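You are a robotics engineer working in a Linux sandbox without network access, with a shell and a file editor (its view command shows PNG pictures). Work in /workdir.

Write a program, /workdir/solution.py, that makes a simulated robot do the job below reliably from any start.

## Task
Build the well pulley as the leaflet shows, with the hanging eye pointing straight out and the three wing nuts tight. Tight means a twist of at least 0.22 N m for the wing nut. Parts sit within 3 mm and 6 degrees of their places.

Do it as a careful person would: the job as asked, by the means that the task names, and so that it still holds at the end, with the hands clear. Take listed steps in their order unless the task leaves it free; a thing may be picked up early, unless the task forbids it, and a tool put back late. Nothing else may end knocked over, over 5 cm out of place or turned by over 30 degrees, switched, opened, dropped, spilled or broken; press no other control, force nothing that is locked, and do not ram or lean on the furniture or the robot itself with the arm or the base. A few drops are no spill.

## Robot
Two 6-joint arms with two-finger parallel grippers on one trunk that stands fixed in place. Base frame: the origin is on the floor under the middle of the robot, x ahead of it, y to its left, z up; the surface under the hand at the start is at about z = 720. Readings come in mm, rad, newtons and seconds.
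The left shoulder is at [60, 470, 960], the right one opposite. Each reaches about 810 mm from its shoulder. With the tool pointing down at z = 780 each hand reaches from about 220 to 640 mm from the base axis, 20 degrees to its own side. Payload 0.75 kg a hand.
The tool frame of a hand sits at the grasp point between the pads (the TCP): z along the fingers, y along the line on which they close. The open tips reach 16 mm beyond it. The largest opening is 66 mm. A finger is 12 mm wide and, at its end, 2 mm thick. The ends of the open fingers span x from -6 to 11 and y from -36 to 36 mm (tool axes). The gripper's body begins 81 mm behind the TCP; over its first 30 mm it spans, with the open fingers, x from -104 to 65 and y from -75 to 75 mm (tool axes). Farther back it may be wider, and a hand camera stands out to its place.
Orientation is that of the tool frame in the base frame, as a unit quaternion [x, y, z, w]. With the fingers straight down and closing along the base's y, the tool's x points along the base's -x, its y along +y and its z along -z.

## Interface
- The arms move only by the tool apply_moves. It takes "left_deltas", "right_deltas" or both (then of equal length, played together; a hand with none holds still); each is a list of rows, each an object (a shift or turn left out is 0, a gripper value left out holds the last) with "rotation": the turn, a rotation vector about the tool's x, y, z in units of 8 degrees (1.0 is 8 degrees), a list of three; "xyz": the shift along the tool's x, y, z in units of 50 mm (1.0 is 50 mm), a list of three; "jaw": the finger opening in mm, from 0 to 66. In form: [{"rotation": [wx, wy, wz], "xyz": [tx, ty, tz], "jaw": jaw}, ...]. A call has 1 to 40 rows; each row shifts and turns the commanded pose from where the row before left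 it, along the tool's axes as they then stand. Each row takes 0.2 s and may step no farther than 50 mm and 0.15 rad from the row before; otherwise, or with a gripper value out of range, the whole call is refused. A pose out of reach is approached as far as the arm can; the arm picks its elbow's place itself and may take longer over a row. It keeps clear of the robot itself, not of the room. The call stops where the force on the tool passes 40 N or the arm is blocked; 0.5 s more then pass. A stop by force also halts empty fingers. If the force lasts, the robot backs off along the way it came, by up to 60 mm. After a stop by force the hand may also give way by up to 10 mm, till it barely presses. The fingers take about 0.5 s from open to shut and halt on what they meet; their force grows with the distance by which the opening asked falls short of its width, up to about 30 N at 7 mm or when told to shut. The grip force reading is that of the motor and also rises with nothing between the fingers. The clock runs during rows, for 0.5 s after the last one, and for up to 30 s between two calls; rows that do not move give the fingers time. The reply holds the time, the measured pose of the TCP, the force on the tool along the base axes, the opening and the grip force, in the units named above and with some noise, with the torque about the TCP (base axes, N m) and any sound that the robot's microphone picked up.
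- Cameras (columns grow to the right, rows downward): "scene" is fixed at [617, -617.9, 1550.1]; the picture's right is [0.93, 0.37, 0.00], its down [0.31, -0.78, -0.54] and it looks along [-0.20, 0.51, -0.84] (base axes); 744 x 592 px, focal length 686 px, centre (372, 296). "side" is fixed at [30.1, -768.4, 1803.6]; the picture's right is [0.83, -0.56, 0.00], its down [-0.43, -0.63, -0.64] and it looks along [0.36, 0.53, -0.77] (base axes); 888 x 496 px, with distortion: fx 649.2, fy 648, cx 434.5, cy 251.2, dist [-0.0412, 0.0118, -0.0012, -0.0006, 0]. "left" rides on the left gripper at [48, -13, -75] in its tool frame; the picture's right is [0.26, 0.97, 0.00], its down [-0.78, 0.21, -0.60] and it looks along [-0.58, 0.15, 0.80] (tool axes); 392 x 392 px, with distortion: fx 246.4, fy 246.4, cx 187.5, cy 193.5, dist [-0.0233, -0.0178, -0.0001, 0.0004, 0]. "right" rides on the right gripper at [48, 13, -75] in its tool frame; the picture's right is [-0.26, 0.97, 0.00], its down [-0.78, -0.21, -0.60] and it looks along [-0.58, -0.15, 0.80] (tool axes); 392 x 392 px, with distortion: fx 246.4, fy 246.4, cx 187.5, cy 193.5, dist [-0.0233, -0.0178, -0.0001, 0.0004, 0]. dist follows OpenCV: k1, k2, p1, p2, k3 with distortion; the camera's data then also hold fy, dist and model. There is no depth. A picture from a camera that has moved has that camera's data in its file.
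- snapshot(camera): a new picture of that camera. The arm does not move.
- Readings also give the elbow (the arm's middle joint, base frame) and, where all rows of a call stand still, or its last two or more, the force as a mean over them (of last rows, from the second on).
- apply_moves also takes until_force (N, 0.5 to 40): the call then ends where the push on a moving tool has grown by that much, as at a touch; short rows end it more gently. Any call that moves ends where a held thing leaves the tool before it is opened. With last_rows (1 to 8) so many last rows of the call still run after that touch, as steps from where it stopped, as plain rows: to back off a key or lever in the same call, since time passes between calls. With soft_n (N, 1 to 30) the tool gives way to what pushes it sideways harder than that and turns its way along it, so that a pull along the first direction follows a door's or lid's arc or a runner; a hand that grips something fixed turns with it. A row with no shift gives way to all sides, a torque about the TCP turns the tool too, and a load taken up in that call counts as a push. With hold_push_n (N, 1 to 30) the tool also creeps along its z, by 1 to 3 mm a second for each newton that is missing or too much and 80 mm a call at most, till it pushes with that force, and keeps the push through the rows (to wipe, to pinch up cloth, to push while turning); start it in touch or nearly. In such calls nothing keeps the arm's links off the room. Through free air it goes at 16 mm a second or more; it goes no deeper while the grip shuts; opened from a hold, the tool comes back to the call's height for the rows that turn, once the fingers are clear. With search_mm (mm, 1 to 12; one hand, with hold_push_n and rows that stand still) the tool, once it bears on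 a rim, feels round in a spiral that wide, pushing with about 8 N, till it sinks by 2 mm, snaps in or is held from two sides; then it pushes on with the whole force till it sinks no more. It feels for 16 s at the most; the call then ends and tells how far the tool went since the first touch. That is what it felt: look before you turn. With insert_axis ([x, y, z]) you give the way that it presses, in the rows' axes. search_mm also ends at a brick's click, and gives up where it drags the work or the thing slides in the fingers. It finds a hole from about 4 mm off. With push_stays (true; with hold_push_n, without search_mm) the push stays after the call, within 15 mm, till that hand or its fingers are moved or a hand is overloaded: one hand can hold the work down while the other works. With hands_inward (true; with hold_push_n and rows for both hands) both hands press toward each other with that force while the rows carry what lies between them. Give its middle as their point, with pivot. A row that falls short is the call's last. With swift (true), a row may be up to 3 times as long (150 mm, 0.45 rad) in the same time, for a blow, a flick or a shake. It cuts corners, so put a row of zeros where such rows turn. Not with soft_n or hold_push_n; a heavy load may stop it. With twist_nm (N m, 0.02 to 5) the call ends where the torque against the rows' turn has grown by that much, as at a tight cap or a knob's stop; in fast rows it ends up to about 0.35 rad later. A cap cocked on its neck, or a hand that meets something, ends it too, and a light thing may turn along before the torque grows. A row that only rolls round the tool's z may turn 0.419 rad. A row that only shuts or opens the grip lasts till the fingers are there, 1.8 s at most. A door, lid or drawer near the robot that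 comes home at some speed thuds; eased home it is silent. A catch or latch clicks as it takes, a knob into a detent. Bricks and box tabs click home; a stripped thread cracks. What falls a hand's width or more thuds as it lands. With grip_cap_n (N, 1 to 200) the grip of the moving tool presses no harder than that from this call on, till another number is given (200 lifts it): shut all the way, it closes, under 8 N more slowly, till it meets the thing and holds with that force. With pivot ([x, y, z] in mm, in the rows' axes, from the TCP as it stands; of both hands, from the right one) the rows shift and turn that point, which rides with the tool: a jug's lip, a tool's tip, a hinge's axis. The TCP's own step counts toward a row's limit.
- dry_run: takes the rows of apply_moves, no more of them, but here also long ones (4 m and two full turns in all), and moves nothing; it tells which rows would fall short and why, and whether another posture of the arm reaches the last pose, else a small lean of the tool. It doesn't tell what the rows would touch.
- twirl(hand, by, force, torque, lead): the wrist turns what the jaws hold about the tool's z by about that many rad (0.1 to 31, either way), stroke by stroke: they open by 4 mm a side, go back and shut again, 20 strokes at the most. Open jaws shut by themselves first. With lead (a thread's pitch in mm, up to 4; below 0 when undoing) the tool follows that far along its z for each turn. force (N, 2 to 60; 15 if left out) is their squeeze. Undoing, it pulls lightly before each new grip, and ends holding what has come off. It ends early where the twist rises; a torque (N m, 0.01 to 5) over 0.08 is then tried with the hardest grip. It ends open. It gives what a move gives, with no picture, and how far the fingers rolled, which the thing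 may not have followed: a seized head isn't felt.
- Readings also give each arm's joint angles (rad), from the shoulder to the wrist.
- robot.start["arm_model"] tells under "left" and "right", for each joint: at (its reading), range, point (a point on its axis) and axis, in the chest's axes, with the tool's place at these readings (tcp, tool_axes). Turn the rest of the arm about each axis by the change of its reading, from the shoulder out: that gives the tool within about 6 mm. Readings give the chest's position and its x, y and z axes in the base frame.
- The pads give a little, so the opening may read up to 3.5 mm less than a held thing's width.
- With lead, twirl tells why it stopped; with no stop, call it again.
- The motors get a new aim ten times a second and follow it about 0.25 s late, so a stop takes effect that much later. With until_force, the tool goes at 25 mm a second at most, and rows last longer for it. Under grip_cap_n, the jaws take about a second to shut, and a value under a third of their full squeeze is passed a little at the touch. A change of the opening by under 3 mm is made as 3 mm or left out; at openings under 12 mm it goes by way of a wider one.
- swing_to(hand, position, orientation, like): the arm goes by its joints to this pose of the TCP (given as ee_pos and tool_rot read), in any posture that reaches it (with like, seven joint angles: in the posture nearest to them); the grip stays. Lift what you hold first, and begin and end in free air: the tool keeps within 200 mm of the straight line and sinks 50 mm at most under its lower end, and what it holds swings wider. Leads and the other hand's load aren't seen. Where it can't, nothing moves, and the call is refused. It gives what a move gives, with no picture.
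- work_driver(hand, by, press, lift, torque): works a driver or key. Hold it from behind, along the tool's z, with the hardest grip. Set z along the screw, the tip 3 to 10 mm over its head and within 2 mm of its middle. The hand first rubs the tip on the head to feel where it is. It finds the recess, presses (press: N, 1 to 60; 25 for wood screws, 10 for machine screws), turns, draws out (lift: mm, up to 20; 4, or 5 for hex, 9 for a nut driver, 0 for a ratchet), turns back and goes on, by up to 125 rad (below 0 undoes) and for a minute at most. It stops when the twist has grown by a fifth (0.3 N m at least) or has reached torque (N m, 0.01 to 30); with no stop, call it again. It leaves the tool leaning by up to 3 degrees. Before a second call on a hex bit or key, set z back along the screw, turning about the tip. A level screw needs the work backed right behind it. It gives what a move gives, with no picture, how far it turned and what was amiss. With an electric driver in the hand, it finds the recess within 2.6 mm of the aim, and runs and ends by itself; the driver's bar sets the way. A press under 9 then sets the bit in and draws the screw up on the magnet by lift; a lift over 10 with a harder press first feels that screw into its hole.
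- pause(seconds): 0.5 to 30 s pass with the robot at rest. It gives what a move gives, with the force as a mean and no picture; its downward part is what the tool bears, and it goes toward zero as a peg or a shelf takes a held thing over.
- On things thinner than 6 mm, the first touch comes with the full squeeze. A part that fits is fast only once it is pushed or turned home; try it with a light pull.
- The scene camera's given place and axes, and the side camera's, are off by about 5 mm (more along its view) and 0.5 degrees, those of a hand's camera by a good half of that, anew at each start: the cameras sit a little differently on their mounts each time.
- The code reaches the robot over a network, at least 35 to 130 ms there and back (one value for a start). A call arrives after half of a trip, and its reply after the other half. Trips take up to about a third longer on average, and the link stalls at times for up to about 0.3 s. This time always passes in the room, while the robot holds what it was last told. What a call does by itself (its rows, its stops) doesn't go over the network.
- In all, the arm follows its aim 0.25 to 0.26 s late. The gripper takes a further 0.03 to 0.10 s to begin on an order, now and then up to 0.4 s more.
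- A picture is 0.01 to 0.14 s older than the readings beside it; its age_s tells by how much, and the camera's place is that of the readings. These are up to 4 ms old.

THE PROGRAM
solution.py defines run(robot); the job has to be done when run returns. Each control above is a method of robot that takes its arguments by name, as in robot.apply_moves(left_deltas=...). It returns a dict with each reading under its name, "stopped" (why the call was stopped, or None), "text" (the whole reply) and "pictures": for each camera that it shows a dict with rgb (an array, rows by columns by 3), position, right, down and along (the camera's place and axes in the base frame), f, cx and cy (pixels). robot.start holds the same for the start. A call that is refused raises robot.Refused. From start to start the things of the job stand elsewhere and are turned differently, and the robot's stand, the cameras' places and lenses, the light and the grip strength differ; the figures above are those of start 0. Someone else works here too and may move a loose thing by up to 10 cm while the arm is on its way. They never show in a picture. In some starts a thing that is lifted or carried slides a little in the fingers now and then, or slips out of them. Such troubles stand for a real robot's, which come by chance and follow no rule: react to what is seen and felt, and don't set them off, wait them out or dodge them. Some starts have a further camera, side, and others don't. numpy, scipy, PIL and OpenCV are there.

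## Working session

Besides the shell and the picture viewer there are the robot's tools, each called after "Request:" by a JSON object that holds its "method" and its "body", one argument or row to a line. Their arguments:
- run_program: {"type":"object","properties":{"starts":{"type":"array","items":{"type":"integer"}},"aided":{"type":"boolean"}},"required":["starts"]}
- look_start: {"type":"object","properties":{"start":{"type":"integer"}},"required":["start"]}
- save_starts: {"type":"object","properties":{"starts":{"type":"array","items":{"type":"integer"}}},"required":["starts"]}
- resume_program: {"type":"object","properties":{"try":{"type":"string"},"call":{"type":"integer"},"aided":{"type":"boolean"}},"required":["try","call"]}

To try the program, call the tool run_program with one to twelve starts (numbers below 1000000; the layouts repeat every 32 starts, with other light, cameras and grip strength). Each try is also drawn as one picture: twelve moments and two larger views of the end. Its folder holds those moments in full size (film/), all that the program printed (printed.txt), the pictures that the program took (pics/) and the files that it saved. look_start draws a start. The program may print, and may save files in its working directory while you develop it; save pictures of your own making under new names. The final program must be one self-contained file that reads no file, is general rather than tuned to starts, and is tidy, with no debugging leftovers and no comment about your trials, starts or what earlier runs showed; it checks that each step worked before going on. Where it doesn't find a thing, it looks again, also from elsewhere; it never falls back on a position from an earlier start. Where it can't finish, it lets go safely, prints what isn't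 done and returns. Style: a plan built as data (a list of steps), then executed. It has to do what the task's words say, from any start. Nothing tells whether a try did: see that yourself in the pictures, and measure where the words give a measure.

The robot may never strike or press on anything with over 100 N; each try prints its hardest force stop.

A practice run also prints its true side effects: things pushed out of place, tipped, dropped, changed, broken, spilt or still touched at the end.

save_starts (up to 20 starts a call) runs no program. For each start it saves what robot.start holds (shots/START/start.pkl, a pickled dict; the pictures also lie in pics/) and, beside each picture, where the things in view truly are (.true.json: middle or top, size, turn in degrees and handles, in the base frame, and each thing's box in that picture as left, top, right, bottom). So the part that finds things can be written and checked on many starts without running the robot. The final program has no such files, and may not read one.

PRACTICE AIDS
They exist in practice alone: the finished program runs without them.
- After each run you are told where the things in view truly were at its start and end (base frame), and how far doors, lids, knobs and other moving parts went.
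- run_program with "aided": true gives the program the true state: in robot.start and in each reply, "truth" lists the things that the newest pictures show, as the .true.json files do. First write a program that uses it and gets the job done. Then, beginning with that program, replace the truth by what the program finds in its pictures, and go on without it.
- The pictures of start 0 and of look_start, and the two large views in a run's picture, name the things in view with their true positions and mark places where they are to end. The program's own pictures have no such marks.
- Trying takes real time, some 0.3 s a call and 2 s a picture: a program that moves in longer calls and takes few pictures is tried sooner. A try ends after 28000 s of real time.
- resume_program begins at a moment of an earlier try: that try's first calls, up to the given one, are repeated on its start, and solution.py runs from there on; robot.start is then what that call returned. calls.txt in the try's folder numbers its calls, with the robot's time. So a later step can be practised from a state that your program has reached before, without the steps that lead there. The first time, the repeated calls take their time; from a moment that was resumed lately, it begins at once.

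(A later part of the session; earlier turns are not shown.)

```bash
cd /workdir; cat src/p7_scout.py
```

```text
KINDS = ["mat", "parts board", "wheel board", "leaflet", "studded strap", "drilled strap", "wheel", "eye", "washer",
         "washer", "bush", "sleeve", "nut", "nut", "nut"]
HOMES = {"mat": KINDS[4:5], "wheel board": KINDS[5:7], "parts board": KINDS[7:]}
# Places from which the left hand surveys the table (the right one mirrors them): x, y, yaw and tilt in degrees.
RASTERS = [[(410, 430, -10, -5), (440, 290, 30, -5), (320, 270, -20, -5), (320, 110, 10, -5), (440, 120, -30, -5),
            (390, 150, -25, 22)],
           [(310, 430, 20, -5), (450, 380, -50, -10), (380, 250, 0, 10), (450, 190, 50, -10), (340, 40, -10, 5),
            (420, 60, 0, 22)]]
WORK_AREA = vec(250, -540), vec(690, 520)
LOW_LEVELS, HIGH_LEVELS = (1, 8, 16), (25, 35, 47)
LARGE = ("studded strap", "drilled strap", "wheel")
FLAT = vec(1.5, 1.5, 0.1, 0.1, 0.1, 1.5)     # how free a thing is in its shifts and turns while it rests
PLAIN = 0.12        # the merit from which a sighting counts


class Scout(Rig):
    """Moves the hands about the room and finds the things in it."""

    def __init__(self, robot):
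        super().__init__(robot, KINDS)
        self.mat, self.parts_board, self.wheel_board, self.leaflet, self.base = self.tracker.things[:5]
        self.shunned = []
        self.places = [Z * 0]     # where parts have been seen for sure
        self.refuted = []         # and where a closer look has shown none
        self.overviews = 0

    def all(self, kind):
        return [thing for thing in self.tracker.things if thing.kind == kind]

    def held(self, hand):
        return next((thing for thing in self.tracker.known() if thing.holder is hand), None)

    def with_parts(self, thing):
        return [thing] + [part for part in self.tracker.known() if part.holder is thing]

    def support(self, thing):
        """How much of the outline of a thing and the parts on it the last pictures bore out, as far as they showed it."""
        parts = self.with_parts(thing)
        return (1 + sum(part.shown * part.support for part in parts)) / (1 + sum(part.shown for part in parts))

    def refit(self, views, thing, doubts, good=0.45):
        """Fits pictures with ever more doubt about a thing till the fit is good, and keeps the best. Returns its support."""
        before, fits = self.tracker.state(), []
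        for doubt in doubts:
            self.tracker.restore(before)
            self.tracker.doubt(thing, doubt)
            self.tracker.update(views)
            fits.append((self.support(thing) - 0.04 * len(fits), self.tracker.state()))
            if self.support(thing) > good:
                break
        self.tracker.restore(max(fits, key=lambda fit: fit[0])[1])
        return self.support(thing)

    def others(self, but):
        """The known things, but for one and what it carries."""
        return [thing for thing in self.tracker.known() if but is None or but not in (thing, thing.holder)]

    def room(self, *without):
        """The known things. Beyond them to both sides, the table is taken to be cluttered."""
        pairs = [(thing.shape, self.where(thing)) for thing in self.tracker.known()
                 if not isinstance(thing.holder, Hand) and thing not in without]
        pairs.append((SHAPES["stand"], flat(Z * TABLE)))
        for side, board in ((1, self.wheel_board), (-1, self.parts_board)):
            if board.pose is not None:
                edge = max(side * board.pose.p[1] + 90, *(side * place[1] for place in self.places)) + 110
                pairs.append((SHAPES["clutter"], flat((board.pose.p[0] + 200, side * edge, TABLE), np.pi * (side < 0))))
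        return Room(pairs, self.shunned)

    # Moving about

    def go(self, hand, q, jaw=None):
        thing = self.held(hand)
        # At full reach the shoulder barely lifts the studded strap, so that is carried low and slowly.
        care = {"clearance": 4, "pace": 8} if thing is self.base else {}
        self.follow(hand, plan_way(hand, self.room(), q, thing and (thing.shape, thing.pose), **care), jaw)

    def park(self, hand):
        home = vec(0.25 if hand is self.right else -0.25, -0.25, 2.0, 0, 1.35, 0)
        if np.abs(hand.q - home).max() > 0.15:
            self.go(hand, home)

    def travel(self, hand, tool, jaw=None):
        """Takes a hand to a pose in free air or to a little short of it, with the other one out of the way."""
        self.park(self.left if hand is self.right else self.right)
        postures = (hand.solve(tool.shifted(-level(heading(tool.p - hand.shoulder)) * short)) for short in range(0, 13, 3))
        q = next(filter(hand.reaches, postures), None)
        try:
            if q is None:
                raise Trouble(f"the {hand.name} hand cannot reach {tool.p.round()}")
            self.go(hand, q, jaw)
        except Trouble:
            self.shunned.append(tool)
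            raise

    def rise(self, hand, height):
        """Lifts a hand straight up, and draws it in where the arm would come out straight."""
        goal = hand.tool.shifted(Z * height)
        for _ in range(12):
            if hand.reaches(hand.solve(goal)):
                break
            goal = goal.shifted(-Z * height / 20 - 2 * level(hand.q[0]))
        self.straight(hand, goal, 6)
        if hand.tool.p[2] < goal.p[2] - 8:
            self.straight(hand, goal, 6)

    # Finding

    def look_at(self, points, distance, but=None, hands=None):
        """Pictures of some points, each from another side; they also correct what is known of the other things."""
        views, sights = [], []
        for point in points:
            hand, tool, sight = plan_look(hands or self.hands.values(), self.room(but), point, distance, sights[-2:])
            if hand is not None:
                self.travel(hand, tool, None if self.held(hand) else 66)
                views.append(self.look(hand, self.others(but)))
                sights.append(sight)
        return views

    def look_over(self, centre, but=None):
        """Pictures of the table about a place, each time from other sides."""
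        middle, turn = vec(*centre[:2], TABLE + 10), 0.6 * self.overviews
        self.overviews += 1
        return self.look_at([middle + 100 * level(turn + angle * DEG) for angle in (-135, -45, 45, 135)] + [middle], 215, but)

    def raster(self, number):
        views = []
        for hand, side in ((self.left, 1), (self.right, -1)):
            for x, y, yaw, tilt in RASTERS[number % len(RASTERS)]:
                self.travel(hand, Pose(vec(x, side * y, 930), hand_axes(side * yaw * DEG, tilt * DEG)), 66)
                views.append(self.view(hand))
        return views

    def search(self, views, low, high, cell, but=None, on_top=False):
        """A search that passes over the known things; on_top, it also takes in what lies on the large parts."""
        grounds = [thing.pose.out(thing.shape.solids[0]) for thing in self.tracker.known() if thing.kind in GROUNDS]
        search = Search(views, low, high, cell, grounds=grounds, lit=but is not None and but.dark)
        for thing in self.others(but):
            if on_top and thing.kind in LARGE:
                search.taken.append((thing.shape, self.where(thing)))
            elif thing.kind not in GROUNDS and not isinstance(thing.holder, Hand):
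                search.cover(thing.shape, self.where(thing))
        return search

    def find_grounds(self, views):
        """Finds the boards, which calibrate the arms, and then the leaflet and the mat."""
        def accept(thing, sighting, least, doubt):
            if sighting.merit < least:
                raise Trouble(f"the {thing.kind} is not to be seen")
            self.tracker.put(thing, sighting.pose, vec(doubt, doubt, 0.1, 0.001, 0.001, doubt / 180))

        def fit(thing, hand, least, rough=False):
            self.tracker.update([view for view in views if view.name == hand.name], [thing], rough)
            if thing.support < least:
                raise Trouble(f"the pictures do not agree on where the {thing.kind} is")

        search = Search(views, *WORK_AREA, 4, 60)
        for board, hand, span in ((self.parts_board, self.right, (-500, -50)), (self.wheel_board, self.left, (50, 500))):
            accept(board, search.find_ground(board.kind, *span), 0.3, 20)
            fit(board, hand, 0.6, rough=True)
        self.tracker.update(views, [])
        accept(self.leaflet, find_leaflet(views), 0.7, 0)
        search = Search(views, *WORK_AREA, 4, 60)
        search.cover(self.leaflet.shape, self.leaflet.pose)
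        accept(self.mat, search.find_ground("mat", -200, 200), 0.3, 8)
        for hand in (self.right, self.left):
            fit(self.mat, hand, 0.5)
        self.tracker.update(views, [])
        accept(self.leaflet, find_leaflet(views), 0.7, 0)

    def adopt(self, thing, pose, views, freedom=1):
        """Starts to track a thing that has been sighted. A small one that seems about to stand on the ground does so."""
        spread, view = vec(1, 1, 1, *[1.2 / thing.shape.radius] * 3), min(views, key=lambda view: norm(view.pose.p - pose.p))
        if thing.shape.radius < 30 and min(pose.tilt, np.pi - pose.tilt * (thing.kind != "nut")) < 22 * DEG:
            top = pose.out(Z * thing.shape.corners[:, 2].max() * (pose.axis[2] > 0))
            pose, spread[3:5] = pose.turned(swing(pose.axis, Z * np.sign(pose.axis[2])), top), 0.015
            corners = pose.out(thing.shape.corners)
            foot = corners[corners[:, 2] < corners[:, 2].min() + 1]
            rise = min(self.room(thing).height(foot) - foot[:, 2], key=abs)
            if abs(rise) < 8:
                pose, spread[2] = pose.shifted((top - view.pose.p) * rise / (top - view.pose.p)[2]), 0.3
        if thing is self.base:
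            pose = pose @ flat(Z * 0, np.pi * (pose.yaw > 0))
            if self.on_mat(pose):
                pose, spread[2:5] = flat((*pose.p[:2], TABLE + 5), pose.yaw), (0.1, 0.001, 0.001)
        self.tracker.put(thing, pose, spread * freedom, seen_by=view)

    def on_mat(self, pose):
        ends = self.mat.pose.into(pose.out(np.outer((-PITCH, PITCH), X)))
        return bool(np.all(np.abs(ends[:, :2]) < (132, 75)) and pose.tilt < 3 * DEG and pose.p[2] < TABLE + 8.5)

    def find_parts(self, things, views, low, high, levels=LOW_LEVELS):
        """Searches pictures for those of some things that are missing."""
        search = self.search(views, low, high, 1.5)
        for kind in dict.fromkeys(thing.kind for thing in things):
            missing = [thing for thing in things if thing.kind == kind and thing.pose is None]
            for sighting in search.sightings(kind, 2 * len(missing) + 3, levels) if missing else []:
                if missing and sighting.merit > PLAIN and not overlaps(kind, sighting.pose, search.taken):
                    self.adopt(missing.pop(), sighting.pose, views)
                    search.cover(SHAPES[kind], sighting.pose)
                    self.places.append(sighting.pose.p)

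    def survey(self):
        """Finds the mat, the boards, the leaflet and the parts about them."""
        for number in range(3):
            views = self.raster(number)
            saved = self.tracker.state()
            try:
                self.find_grounds(views)
                break
            except Trouble:
                self.tracker.restore(saved)
                if number == 2:
                    raise
        for home, kinds in HOMES.items():
            centre, things = self.all(home)[0].pose.p, [thing for thing in self.tracker.things if thing.kind in kinds]
            near = views + (self.look_over(centre) if home == "parts board" else [])
            self.tracker.update(views, [])
            self.find_parts(things, near, centre - (165, 165, 0), centre + (165, 165, 0))
            for thing in things:
                thing.lost_at = centre
        for thing in self.tracker.things:
            # A part that is still missing is looked for again when its turn comes.
            with suppress(Trouble):
                if thing.pose is None:
                    self.locate(thing)

    def lose(self, thing):
        thing.lost_at = self.where(thing).out(thing.shape.centre)
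        thing.pose = thing.holder = None

    def inspect(self, thing):
        """Looks closely where a loose thing is thought to be, and takes its pose anew. False if it isn't there."""
        expected, centre, radius = thing.pose, thing.pose.out(thing.shape.centre), thing.shape.radius
        lowest = thing.pose.out(thing.shape.corners)[:, 2].min() - TABLE
        on_top = any(other.shape.distance(self.where(other).into(centre[None]))[0] < min(radius, 25)
                     for other in self.others(thing) if other.kind in LARGE)
        views, dim = [], thing.dark and self.mat.shape.distance(self.mat.pose.into(vec(*centre[:2], TABLE)[None]))[0] < 5
        for count in (2, 1):
            views += self.look_at([centre] * (len(views) + count), 130 + radius, thing)[len(views):]
            if not views:
                break
            search = self.search(views, centre - 23, centre + 23, 0.75 if radius < 30 else 1.5, thing, on_top)
            found = search.sightings(thing.kind, 4, [max(lowest + change, 0) for change in (-4, 1)], leaning=True)
            found = [sighting for sighting in found[:2] + [search.refine(thing.kind, expected)] if sighting.merit > 0.7 * PLAIN]
            # Black on the mat shows so faintly that it has to be taken to rest there.
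            resting = search.sightings(thing.kind, 5, [5], freedom=FLAT) if dim else []
            before, fits = self.tracker.state(), []
            for sighting, freedom, margin in ([(each, 1, 0.1 if each.merit > PLAIN else 0.3) for each in found]
                                              + [(each, FLAT, 0.17) for each in resting]):
                self.adopt(thing, sighting.pose, views, freedom)
                self.tracker.update(views, [thing])
                if thing.support > thing.least_support + margin:
                    fits.append((thing.support + sighting.merit, self.tracker.state()))
                self.tracker.restore(before)
            if fits:
                self.tracker.restore(max(fits, key=lambda fit: fit[0])[1])
                self.places.append(thing.pose.p)
                return True
        self.lose(thing)
        return False

    def candidates(self, thing, views, area, last):
        """Sightings of a missing thing: the plain ones as they are found, and then the best of the faint ones."""
        def promise(sighting):
            place = sighting.pose.out(thing.shape.centre)
            remote = norm(place - last) > 220 and all(ground.shape.distance(ground.pose.into(place[None]))[0] > 80
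                                                      for ground in (self.mat, self.parts_board, self.wheel_board))
            return sighting.merit - 0.4 * PLAIN * sum(norm(place - other) < 12 for other in self.refuted) - remote

        faint = []
        for levels, on_top in ((LOW_LEVELS, False), (HIGH_LEVELS, True), (LOW_LEVELS, True)):
            found = sorted(self.search(views, *area, 1.5, thing, on_top).sightings(thing.kind, 9, levels), key=promise)
            for _ in range(2):
                if found and promise(found[-1]) > PLAIN:
                    yield found.pop()
            faint += found
        for _ in range(3):
            faint.sort(key=promise)
            if faint and promise(faint[-1]) > 0.3 * PLAIN:
                yield faint.pop()

    def locate(self, thing):
        """Makes sure where a loose thing is: where it was last seen, near there or anywhere on the table."""
        if thing.pose is not None and self.inspect(thing):
            return
        last = thing.lost_at
        for number in range(3):
            views = self.raster(number) if number else self.look_over(last)
            for sighting in self.candidates(thing, views, WORK_AREA if number else (last - 165, last + 165), last):
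                self.adopt(thing, sighting.pose, views)
                if self.inspect(thing):
                    return
                self.refuted.append(sighting.pose.out(thing.shape.centre))
        thing.lost_at = last
        raise Trouble(f"the {thing.kind} is nowhere to be seen")
```

```bash
cd /workdir; cat src/p9a_building.py
```

```text
# ------------------------------------------------------------------------------------------------------ building

@dataclass(frozen=True)
class Seat:
    """Where a part belongs, in the studded strap's axes: along it, and over its foot."""
    kind: str
    along: float
    height: float

    def pose(self, height=None, yaw=0.0):
        return flat((self.along, 0, self.height if height is None else height), yaw)

    @property
    def reached(self):
        """The height to which the part slips by itself; a nut stops where its thread bears."""
        return STUD_TOP - 4 if self.kind == "nut" else self.height


LOW_WASHER, BUSH, WHEEL, HIGH_WASHER = Seat("washer", 0, 4), Seat("bush", 0, 8), Seat("wheel", 0, 8), Seat("washer", 0, 35)
SLEEVE, EYE, TOP_STRAP = Seat("sleeve", -PITCH, 4), Seat("eye", PITCH, 4), Seat("drilled strap", 0, 39)
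NUTS = EYE_NUT, WHEEL_NUT, SLEEVE_NUT = [Seat("nut", along, 43) for along in (PITCH, 0, -PITCH)]
SLANTS = {"nut": (12, 24, 30), "bush": (8,), "sleeve": (8,)}     # degrees from which a part that can lie rights itself
SEATED = vec(0.4, 0.4, 0.4, 0.01, 0.01, 0.03)     # the doubt about a part on a stud
HOPS = [level(2.4 * i) * radius for i, radius in enumerate((0, 0, 0.7, 0.7, 0.7, 1.3, 1.3, 1.3, 1.3, 2, 2, 2, 2))]


def stands(thing):
    return (thing.pose.axis[2] if thing.kind == "nut" else abs(thing.pose.axis[2])) > 0.8


class Stacker(Handler):
    """Puts the parts on the studs."""

    def __init__(self, robot):
        super().__init__(robot)
        self.seated = {}

    def stud(self, seat, height=STUD_TOP):
        return self.base.pose.out(seat.pose(height).p)

    # The studded strap

    def building_costs(self, poses):
        """How awkward it is to build with the studded strap at each of some poses; infinite where it has no room."""
        studs = np.array([seat.pose(STUD_TOP).p for seat in NUTS]) @ poses.R.transpose(0, 2, 1) + poses.p[:, None]
        left, right = (least_tilts(hand, studs) / DEG for hand in self.hands.values())
        pulley = np.vstack([self.base.shape.cloud[::5]] + [seat.pose().out(SHAPES[seat.kind].cloud[::5]) for seat in (WHEEL, EYE)])
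        points = pulley @ poses.R.transpose(0, 2, 1) + poses.p[:, None]
        free = np.all([(points[..., 2] - self.room(self.base).height(points + level(a) * 8)).min(1) > -1.5
                       for a in np.arange(4) * np.pi / 2], 0)
        turned = np.abs(np.arctan2(poses.R[:, 0, 0], -poses.R[:, 1, 0])) / DEG
        # The right hand brings the small parts; the left one has to bring the large ones to the middle.
        bringing = 0.3 * right.max(1) + 0.2 * left[:, 1] + 2 * np.maximum(left[:, 1] - 30, 0)
        return np.where(free, np.minimum(left, right).max(1) + bringing + 0.1 * turned, np.inf)

    def lay_out(self):
        """Sees that the studded strap lies flat on the mat, where both hands reach its studs."""
        places = [flat((x, y, 5), turn * DEG) for x in range(-48, 49, 8) for y in range(-58, 11, 17) for turn in range(-18, 19, 6)]
        places = stack([place for place in places if np.all(np.abs(place.out(np.outer((-PITCH, PITCH), X))[:, :2]) < (125, 60))])
        for _ in range(3):
            self.locate(self.base)
            poses = self.mat.pose @ places
            costs = self.building_costs(poses)
            if self.on_mat(self.base.pose) and self.building_costs(self.base.pose[None])[0] <= costs.min() + 8:
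                return
            goals = Goals(poses, (costs - costs.min()) / 4, 1.5)
            plan = self.plan(self.base, goals)
            if plan is None:
                raise Trouble("no grip takes the studded strap to the mat")
            self.take(self.base, plan, 12)
            self.set_down(plan.hand, self.base, goals, 12)
        raise Trouble("the studded strap does not stay where it is laid")

    # Bringing a part to its stud

    def seat_goals(self, seat):
        spins = {"eye": SPINS[:1], "drilled strap": SPINS[::12]}.get(seat.kind, SPINS)
        fall = {"washer": 8, "bush": 32, "sleeve": 34, "nut": 0}.get(seat.kind, 3)
        poses = self.base.pose @ seat.pose(seat.reached) @ spins
        return Goals(poses, np.zeros(len(spins.p)), fall)

    def rearrange(self, thing, seat, lying):
        """Moves a part to a free place from which it is easier to fit, upright if one grip can do that well.

        False if no grip moves it.
        """
        hands, spots = self.hands.values(), self.spots_for(thing)
        reach = np.min([least_tilts(hand, spots) ** 2 + (least_tilts(hand, self.stud(seat)) / 0.7) ** 4 for hand in hands], 0)
        # A part that is let go at a slant rights itself.
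        slants = {0: 0} | {sign * tilt: tilt / 20 for tilt in SLANTS.get(thing.kind, ()) for sign in (1, -1)}
        upright = goals_at(spots, thing.kind, slants)
        upright.costs += np.repeat(2 * reach, len(slants) * len(SPINS.p))
        goals, plan = upright, self.plan(thing, upright, 16.0)
        if lying and (plan is None or plan.cost > 5):
            turned = goals_at(spots, thing.kind, {117: 2.0, 88: 2.5} if thing.kind == "nut" else {90: 2.0})
            turned.costs += onward_costs(hands, self.room(thing), thing.kind, turned.poses, upright)
            better = self.plan(thing, turned, plan.cost if plan else 22.0)
            goals, plan = (turned, better) if better else (goals, plan)
        if plan:
            self.take(thing, plan)
            self.set_down(plan.hand, thing, goals)
        return plan is not None

    def choose(self, seat):
        """The loose part to fit next. One that is close to the pulley may be in the way, and comes first."""
        def rank(thing):
            place, tilt, near = (thing.lost_at, np.pi, 90) if thing.pose is None else (thing.pose.p, thing.pose.tilt, 45)
            in_the_way = self.base.shape.distance(self.base.pose.into(place[None]))[0] < near
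            return thing.tries + (-2.5 if in_the_way else tilt / 4)

        thing = min((thing for thing in self.all(seat.kind) if thing.holder is None), key=rank)
        thing.tries += 1
        return thing

    def fetch(self, thing, seat):
        """Takes a loose part so that it can go on to its stud; returns the hand."""
        for moves in range(4):
            lying = thing.kind in SLANTS and not stands(thing)
            plan = self.plan(thing, self.seat_goals(seat), 2.5 + moves if lying else 7 + 5 * moves)
            if plan or moves == 3 or not self.rearrange(thing, seat, lying):
                break
            self.locate(thing)
        plan = plan or self.plan(thing, self.seat_goals(seat), 16.0)
        if plan is None:
            self.nudge(thing)
            raise Trouble(f"no grip takes the {thing.kind} to its stud")
        self.take(thing, plan)
        return plan.hand

    def put_on(self, hand, thing, seat):
        """Lowers a held part over its stud, and lets it go at its seat or as near to it as the hand can come."""
        leave = plan_leaving(hand, self.room(), self.held_grip(hand, thing), self.seat_goals(seat))
        if leave is None:
            raise Trouble(f"the hand cannot bring the {thing.kind} to its stud as it holds it")

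        def tool(height):
            goal = self.seat_goals(seat).poses[leave.index]
            return Pose(self.stud(seat, height), goal.R) @ thing.pose.inv()

        def foot():
            return self.base.pose.into(self.where(thing).p) - X * seat.along

        def watch():
            view = self.check_hold(hand, thing)
            if self.support(self.base) < 0.33 and self.refit([view], self.base, np.outer((2, 5), SHOVE)) < 0.4:
                raise Trouble("the studded strap is not where it was seen")

        def enter(gate, hops):
            for aside in hops:
                watch()
                self.settle(hand, tool(gate + 2.5).shifted(aside), thing.pose.p, (0.55, 1.2), 7)
                short = self.lower(hand, tool(gate - 6).shifted(aside), thing.pose.p, 2.5, slack)
                watch()
                if foot()[2] < gate - 2.4 and norm(foot()[:2]) < 4:
                    return True
                if short > 3 and seat is not TOP_STRAP and norm(foot()[:2]) < 4:
                    self.tracker.touch(thing, self.base, self.joints(), gate - 0.2)
                self.rise(hand, 3.5 + max(gate + 2.5 - foot()[2], 2))
            return False

        def slide(height):
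            """Lowers the part along the stud, which guides it; the hand turns no more."""
            self.lower(hand, hand.tool.shifted(self.stud(seat, height) - self.where(thing).p), thing.pose.p, 3.5, slack)

        slack = (0.25, 1.0, (0.3 if seat is TOP_STRAP else 0.8) * DEG)
        self.travel(hand, tool(STUD_TOP + 22))
        watch()
        self.straight(hand, tool(STUD_TOP + 8), 6)
        if not enter(STUD_TOP, HOPS):
            raise Trouble(f"the {thing.kind} does not go on to its stud")
        if seat is WHEEL:
            slide(HIGH_WASHER.height + 5)
            enter(HIGH_WASHER.height, HOPS[1:5])
        # A part that has swivelled in the fingers would jam on the stud, but slides down once it is let go.
        if seat.kind != "nut" and (self.where(thing).tilt < 7 * DEG or thing.shape.radius > 30):
            slide(seat.height + leave.rise)
        height = foot()[2]
        if seat is TOP_STRAP:
            self.shake(hand)
        self.let_go(hand, thing)
        self.expect_on(thing, seat)
        self.rise(hand, STUD_TOP + 28 - height)

    def shake(self, hand):
        """Shakes the drilled strap between loose fingers, so that it drops off the shoulders under the threads."""
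        star = np.repeat([sign * level(angle)[:2] for angle in vec(0, 90, 45, 135) * DEG for sign in (1, -1)] + [(0, 0)], 3, 0)
        self.relax(hand, 0)
        self.set_jaw(hand, 48)
        self.send(hand, hand.rows_for([hand.aim + vec(0.65 * u, 0, 0, 0, 1.5 * v, 0) * DEG for u, v in star]))
        self.tracker.doubt(self.base, 2 * SHOVE)

    def expect_on(self, thing, seat):
        self.tracker.put(thing, seat.pose(seat.reached, (self.base.pose.inv() @ self.where(thing)).yaw), SEATED, self.base)
        self.seated[seat] = thing

    # Checking and correcting what is on the studs

    def look_again(self):
        """Makes sure where the studded strap is, with what is on it."""
        if self.base.pose is not None:
            views = self.look_at([self.base.pose.p + Z * 25] * 2, 210, self.base)
            if self.refit(views, self.base, np.outer((2, 6, 12), SHOVE), 0.7) > 0.5:
                return
        if WHEEL in self.seated:
            self.find_by_wheel()
        elif self.mat.pose is not None:
            self.locate(self.base)

    def find_by_wheel(self):
        """Finds the studded strap under the wheel, and how it is turned about that."""
        last = self.base.pose
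        views = self.look_over(last.p, self.base)
        wheel = self.search(views, last.p - 130, last.p + 130, 1.5, self.base).sightings("wheel", 3, [5 + WHEEL.height])[0]
        place = np.r_[wheel.pose.out(SHAPES["wheel"].centre)[:2], last.p[2]]
        scenes = [(view, [(SHAPES["wheel"], wheel.pose)]) for view in views]
        pose = max((flat(place, last.yaw + turn * DEG) for turn in range(-70, 71, 2)),
                   key=lambda each: edge_share(scenes, self.base.shape, each))
        self.tracker.put(self.base, pose, (1, 1, 1, 0.01, 0.01, 0.02), seen_by=views[-1])
        if self.refit(views[-2:], self.base, np.outer((1, 4), SHOVE), 0.7) < 0.5:
            self.base.pose = last
            raise Trouble("the pulley is nowhere to be seen")

    def measure(self, seat, hand=None):
        """Finds how high on its stud a part is and how it is turned, in a picture from a hand or in two new ones.

        False if the pictures do not show it there.
        """
        def evidence(height, yaw):
            return edge_share(scenes, thing.shape, self.base.pose @ seat.pose(height, yaw))

        thing = self.seated[seat]
        self.tracker.doubt(self.base, 1.5 * SHOVE)
        point = self.where(thing).out(thing.shape.centre)
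        views = [self.look(hand, self.others(thing))] if hand else self.look_at([point] * 2, 130 + thing.shape.radius, thing)
        scenes = [(view, self.tracker.hiders(view, thing)) for view in views]
        height = expected = float(np.clip(thing.pose.p[2], seat.height, seat.reached))
        covered = TOP_STRAP in self.seated and seat.height < TOP_STRAP.height
        heights = [seat.height] if covered else [expected, *np.arange(seat.height, STUD_TOP + 1.5)]
        yaw, turns = thing.pose.yaw, {"eye": range(-90, 91, 2), "wheel": range(-45, 45, 4), "nut": range(-90, 90, 5)}.get(seat.kind)
        for _ in range(2 if turns else 1):
            yaw += DEG * max(turns or [0], key=lambda turn: evidence(height, yaw + turn * DEG) * (1 + 0.2 / (1 + (turn / 12) ** 2)))
            height = max(heights, key=lambda each: evidence(each, yaw) * (1.25 if each == expected else 1))
        self.tracker.put(thing, seat.pose(height, yaw), SEATED, self.base)
        self.tracker.update(views, [thing])
        return thing.support > 0.36

    def press_home(self, seat):
        """Presses a part down its stud with the fingertips."""
        thing, hand = self.seated[seat], self.nearer_hand(self.stud(seat))
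        length = thing.shape.corners[:, 2].max()
        top = max(thing.pose.p[2] + length, STUD_TOP) + 12
        tool = upright_tool(hand, self.stud(seat, top), self.base.pose.yaw, TIP, 0)
        self.travel(hand, tool, 22 if seat is WHEEL else 11)
        self.look(hand)
        for aside in HOPS[1:5]:
            goal = Pose(self.stud(seat, seat.height + length - 1) + aside - tool.R @ TIP, tool.R)
            if self.lower(hand, goal, Z * 16, 3.0) < 2.5:
                break
        self.rise(hand, top + 15 - seat.height - length)

    def foot_on_stud(self, thing, seat):
        """The height of the foot of a part that has been found on its stud; None if it is elsewhere."""
        half = thing.shape.corners[:, 2].max() / 2
        x, y, z = self.base.pose.into(thing.pose.out(Z * half))
        return z - half if stands(thing) and np.hypot(x - seat.along, y) < 3 and z - half < STUD_TOP - 2 else None

    def bring(self, thing, seat):
        """Takes a part to its stud and lets it go there; returns the hand."""
        hand = self.fetch(thing, seat)
        try:
            self.put_on(hand, thing, seat)
        except Trouble:
            # A part that has slipped right over its stud is first looked for there.
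            if not self.still_holds(hand) and norm((self.where(thing).p - self.stud(seat))[:2]) < 5:
                self.tracker.put(thing, self.base.pose @ seat.pose(seat.reached), ASTRAY)
            raise
        return hand

    def fit(self, seat):
        """Puts a part on its stud, and sees that it has gone down to its seat."""
        hand, highest = None, seat.reached + 2.2
        if seat not in self.seated:
            thing = self.choose(seat)
            self.locate(thing)
            foot = self.foot_on_stud(thing, seat)
            if foot is None:
                hand = self.bring(thing, seat)
            else:
                self.expect_on(thing, seat)
                if foot < highest:
                    return
        thing = self.seated[seat]
        if hand and self.measure(seat, hand) and thing.pose.p[2] < highest:
            return
        for _ in range(3):
            if not self.measure(seat):
                break
            if thing.pose.p[2] < highest:
                return
            self.press_home(seat)
        del self.seated[seat]
        self.tracker.put(thing, self.where(thing), ASTRAY)
        raise Trouble(f"the {thing.kind} is not seen on its seat")

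    def bed_strap(self):
        """Sees that both ends of the drilled strap have come right down, and shakes it again till they have."""
        strap = self.seated[TOP_STRAP]
        for shakes in range(4):
            views = self.look_at([self.stud(TOP_STRAP, 40)] * 2, 180, strap)
            self.tracker.doubt(strap, (0.7, 0.7, 1.5, 0.01, 0.012, 0.01))
            self.tracker.update(views)
            if strap.pose.out(np.outer((-PITCH, PITCH), X))[:, 2].max() < TOP_STRAP.height + 1.5 + 0.25 * shakes:
                return
            hand = self.nearer_hand(self.stud(TOP_STRAP))
            self.reach_for(hand, strap, lambda: upright_tool(hand, self.stud(TOP_STRAP, 42), self.base.pose.yaw, PAD, 0), 60, 20)
            self.shake(hand)
            self.set_jaw(hand, 60)
            self.rise(hand, 45)
        raise Trouble("the drilled strap stays on the shoulders of the studs")

    def aim_eye(self, within):
        """Turns the eye straight out to within some degrees, by closing the fingers on its ring where that should be."""
        eye = self.seated[EYE]
        for pinches in range(12):
            if not self.measure(EYE):
                raise Trouble("the eye is not seen on its seat")
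            if abs(eye.pose.yaw) < min(within + 1.2 * pinches, 4.5) * DEG:
                return
            yaw = eye.pose.yaw - np.clip(eye.pose.yaw, -9 * DEG, 9 * DEG)
            hand = self.nearer_hand(self.stud(EYE))

            def tool():
                ring = self.base.pose @ EYE.pose(yaw=yaw)
                return upright_tool(hand, ring.out(vec(EYE_REACH, 0, 17.5)), ring.yaw, PAD, 0)

            self.reach_for(hand, eye, tool, 66, 30)
            self.set_jaw(hand, 41)
            self.set_jaw(hand, 60)
            self.rise(hand, 50)
            eye.pose = EYE.pose(eye.pose.p[2], yaw)
        raise Trouble("the eye does not stay straight")
```

```bash
cd /workdir; cat src/p8_handling.py
```

```text
# ------------------------------------------------------------------------------------------------------ handling

SLIDE = vec(3, 0.3, 3, 0.03, 0.25, 0.05)     # how far a held thing may have slid in the fingers
SHOVE = vec(1, 1, 0, 0, 0, 0.014)            # a small push of a thing over the table
ASTRAY = vec(2, 2, 2, 0.1, 0.1, 0.1)         # the doubt about a thing that has yet to be looked for


class Handler(Scout):
    """Takes things and sets them down."""

    def lower(self, hand, goal, point, step=2.0, slack=(0.25, 1.0, 0.8 * DEG)):
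        """Lowers a point of the tool to its place at goal, till it is there, bears on something or goes astray.

        Returns how far above its place the point has stayed.
        """
        def height():
            return (hand.tool.out(point) - goal.out(point))[2]

        def stray():
            return vec(norm((hand.tool.out(point) - goal.out(point))[:2]), norm(rotvec(goal.R @ hand.tool.R.T)))

        forces, push, allowed = [], 0.0, stray() + (5, 6 * DEG)
        for _ in range(80):
            before = height()
            if before < 0.6 or np.any(stray() > allowed):
                break
            wanted = min(step, before) + push
            self.follow(hand, [hand.correction(goal.shifted(Z * (before - wanted)), point, slack)], free=False)
            moved = before - height()
            if moved > 0.4 * min(step, before):
                forces.append(hand.force[2])
                if not push:
                    hand.learn(hand.sent, moved)
                push = 0.5 * push if moved < step else 0.0
            elif push > 12 or (push > 1 and hand.force[2] > max(np.median(forces or [4]), 2) + 4):
                break
            else:
                push += 1.6
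        return height()

    def reach_for(self, hand, thing, tool, opening, depth, sink=0.0):
        """Brings the open fingers from above to a pose that tool() gives anew after each picture of a thing.

        Depth is how far the thing stands up between the fingers; they may sink a little more to meet the ground.
        """
        def above(height):
            goal = tool()
            return goal.shifted(unit(Z - goal.R[:, 1] * goal.R[2, 1]) * height)

        def watch():
            watched = thing.holder or thing
            if self.refit([self.view(hand)], watched, np.outer((0, 2, 5), SHOVE)) < watched.least_support + 0.03:
                self.shunned.append(tool())
                raise Trouble(f"the {thing.kind} is not where it was seen")

        self.travel(hand, above(max(depth, 10) + 22), opening)
        watch()
        self.straight(hand, above(depth + 5), 8)
        watch()
        self.settle(hand, above(depth + 4), PAD, (0.8, 2), 3)
        if self.lower(hand, above(0), PAD, 3.0) > 3:
            self.shunned.append(tool())
            raise Trouble(f"the fingers met something on their way to the {thing.kind}")
        self.settle(hand, above(0), PAD, (0.9, 1.2), 3, free=False)
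        if sink:
            self.lower(hand, above(-sink), PAD, 1.5)
        if hand.force[2] > 3:
            self.relax(hand)
        self.look(hand)

    def jostle(self, point):
        """Allows for the board at a point to have slid under the fingers, with what lies on it."""
        def over(board, place):
            return board.shape.distance(board.pose.into(vec(*place[:2], TABLE + 4)[None]))[0] < 15

        for board in (self.parts_board, self.wheel_board):
            if over(board, point):
                self.tracker.doubt(board, 1.5 * SHOVE, [thing for thing in self.tracker.known() if thing.kind in LOOKS
                                                        and thing.holder is None and over(board, thing.pose.p)])

    def take(self, thing, plan, lift=45):
        hand, grip = plan.hand, plan.grip
        thing.pose = thing.origin = thing.pose @ plan.like

        def tool():
            return (thing.pose @ grip.tool).shifted(Z * plan.rise)

        depth = thing.pose.out(thing.shape.corners)[:, 2].max() - tool().out(Z * 16)[2]
        self.reach_for(hand, thing, tool, grip.openings[1], depth, min(plan.rise, 1.2))
        self.set_jaw(hand, 0)
        self.jostle(thing.pose.p)
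        if abs(hand.width + 1 - grip.width) > 3.5:
            self.shunned.append(tool())
            width = hand.width
            self.set_jaw(hand, grip.openings[1])
            raise Trouble(f"the fingers shut to {width} mm on the {thing.kind}")
        held = hand.tool.inv() @ thing.pose
        middle = held.out(grip.tool.out(PAD))
        held = held.turned(swing(held.R @ grip.tool.R[:, 1], Y), middle).shifted(-Y * middle[1])
        self.tracker.put(thing, held, (0.7, 0.4, 0.7, 0.015, 0.04, 0.015), hand)
        hand.gripped = hand.width
        hand.unsettle()
        self.rise(hand, lift)
        self.check_hold(hand, thing)

    def still_holds(self, hand):
        return hand.width > max(hand.gripped - 5, 2)

    def check_hold(self, hand, thing):
        """Looks at a held thing, which may have slid in the fingers or out of them."""
        if not self.still_holds(hand):
            raise Trouble(f"the {thing.kind} has slipped out of the fingers")
        self.tracker.doubt(thing, (0.3, 0.05, 0.3, 0.003, 0.015, 0.003))
        if thing is not self.base:
            self.tracker.doubt(self.base, 0.4 * SHOVE)
        view = self.view(hand)
        if self.refit([view], thing, np.outer((0, 1, 2.5), SLIDE), 0.8) < thing.least_support + 0.03:
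            raise Trouble(f"the {thing.kind} has turned in the fingers")
        return view

    def held_grip(self, hand, thing):
        return Grip(thing.pose.inv(), hand.gripped + 1)

    def let_go(self, hand, thing):
        self.tracker.put(thing, self.where(thing), (1.5, 1.5, 1, 0.02, 0.02, 0.03))
        self.set_jaw(hand, min(hand.gripped + 1 + SPARE, 66))
        self.jostle(thing.pose.p)
        hand.unsettle()

    def set_down(self, hand, thing, goals, lift=40):
        leave = plan_leaving(hand, self.room(), self.held_grip(hand, thing), goals)
        if leave is None:
            raise Trouble(f"the hand finds no place for the {thing.kind} as it holds it")

        def tool(height):
            return goals.poses[leave.index].shifted(Z * height) @ thing.pose.inv()

        self.travel(hand, tool(lift))
        self.check_hold(hand, thing)
        self.straight(hand, tool(8), 6)
        self.settle(hand, tool(7), thing.pose.out(thing.shape.centre), (2, 2), 2)
        self.lower(hand, tool(-2), thing.pose.out(thing.shape.centre))
        self.relax(hand)
        self.let_go(hand, thing)
        self.rise(hand, 45)

    def nudge(self, thing):
        """Moves a thing that no grip can take toward free and level ground. The fingertips push it, or drag it by its top."""
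        room, points, centre = self.room(thing), thing.pose.out(thing.shape.cloud), thing.pose.out(thing.shape.centre)
        about = np.array([way * r for way in SPINS.R[:, 0] for r in (0.5 * thing.shape.radius, thing.shape.radius + 10)])
        hand, top = self.nearer_hand(centre), points[np.argmax(points[:, 2] - 0.5 * norm((points - centre)[:, :2], axis=1))]
        strokes = [(np.inf, hand.tool, Z)]
        for way in SPINS.R[:, 0]:
            blocked = -min(room.gap(thing.shape, thing.pose.shifted(way * far + Z * 2), 0) for far in (8, 16, 24))
            cost = 2 * blocked + np.abs(room.height(centre + 25 * way + about) - points[:, 2].min()).mean() / 2
            starts = [(cost + 4, top, 25 * way - 2 * Z)]
            for aside in (0, -5, 5, -9, 9):
                line = centre + aside * cross(Z, way)
                met = points[np.abs((points - line) @ cross(Z, way)) < 5]
                behind = line - way * (((line - met) @ way).max(initial=0) + 9)
                behind[2] = room.height(behind + np.outer(range(-6, 44, 3), way)).max() + 1.5
                if behind[2] < met[:, 2].max(initial=0) - 2:
                    starts.append((cost + abs(aside) / 6, behind, 36 * way))
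            for R in OUTLOOKS[np.abs(OUTLOOKS[:, :, 1] @ way) < 0.3] if blocked < 2 else ():
                strokes += [(price, Pose(start - R @ TIP, R), shift) for price, start, shift in starts]
        costs, tools, shifts = zip(*strokes)
        costs = vec(*costs) + 2 * room.misgivings(stack(tools)) + np.max(
            [room.rough_costs(hand, stack(tools).shifted(np.array(shifts) * share), Grip(None, 4 - SPARE), 0) for share in (0, 1)], 0)
        reach = cheapest(costs, lambda index: (max(room.crowding(tools[index].shifted(shifts[index] * share + Z * 2), [4])
                                                   for share in (0, 0.5, 1)), 0), patience=200)
        if reach:
            touch, shift = thing.pose.inv() @ tools[reach.index], shifts[reach.index]
            self.shunned.append(tools[reach.index])
            self.reach_for(hand, thing, lambda: thing.pose @ touch, 4, 3 + top[2] - tools[reach.index].out(TIP)[2], 1.0)
            if shift[2] < 0:
                self.lower(hand, hand.tool.shifted(-Z * 5), PAD, 1.5)
            self.straight(hand, hand.tool.shifted(shift), 4, free=False)
            self.jostle(centre)
            self.tracker.put(thing, thing.pose.shifted(20 * unit(shift * (1, 1, 0))), ASTRAY)
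            self.rise(hand, 45)

    def nearer_hand(self, point):
        return min(self.hands.values(), key=lambda hand: norm(point - hand.shoulder))

    def plan(self, thing, goals, limit=12.0):
        return plan_transfer(self.hands.values(), self.room(thing), thing.kind, thing.pose, goals, limit)

    def spots_for(self, thing):
        """Some free places on the boards, on the mat unless the thing is as dark, and on the table in front of the mat."""
        grounds = [self.mat] * (not thing.dark) + [self.parts_board, self.wheel_board]
        grounds = [(ground.shape.solids[0].max(0), ground.pose) for ground in grounds]
        grounds.append(((115, 40, 0), self.mat.pose @ flat((0, -130, 0))))
        spots = free_spots(self.room(thing), grounds, max(thing.shape.radius, 24))
        if thing is not self.base and len(spots):
            spots = spots[self.base.shape.distance(self.base.pose.into(spots)) > 55]
        return spots[::1 + len(spots) // 45]

    def put_away(self, hand, thing):
        """Sets a held thing down on a free place, or else where it came from."""
        tilts = {0: 0, 88: 1.5, 117: 2} if thing.kind == "nut" else {0: 0, 90: 0} if thing.shape.radius < 30 else {0: 0}
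        back = Goals(thing.origin @ likes(thing.kind), np.zeros(len(likes(thing.kind).p)), 6)
        for goals in (goals_at(self.spots_for(thing), thing.kind, tilts), back):
            if plan_leaving(hand, self.room(), self.held_grip(hand, thing), goals):
                return self.set_down(hand, thing, goals)
        place = thing.origin.out(thing.shape.centre) - self.where(thing).out(thing.shape.centre)
        goal = hand.tool.shifted(place)
        self.travel(hand, goal.shifted(Z * 45))
        self.lower(hand, goal, PAD, 3.0)
        self.let_go(hand, thing)

    def recover(self):
        """Brings both hands into free air, empty."""
        for hand in self.hands.values():
            thing = self.held(hand)
            if thing and not self.still_holds(hand):
                self.lose(thing)
            if not self.held(hand) and hand.grip_force > 5:
                self.set_jaw(hand, min(hand.width + SPARE, 66))
            if hand.tool.p[2] < TABLE + 100 and self.held(hand) is not self.base:
                self.rise(hand, max(TABLE + 110 - hand.tool.p[2], 30))
            if self.held(hand):
                self.put_away(hand, thing)

    def give_up_holds(self):
        """Lowers what the hands still hold on to whatever is under it, and lets it go."""
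        for hand in self.hands.values():
            thing = self.held(hand)
            if thing:
                with suppress(Trouble):
                    self.lower(hand, hand.tool.shifted(Z * (TABLE - hand.tool.p[2])), PAD, 4.0)
                self.let_go(hand, thing)
                self.rise(hand, 45)
```

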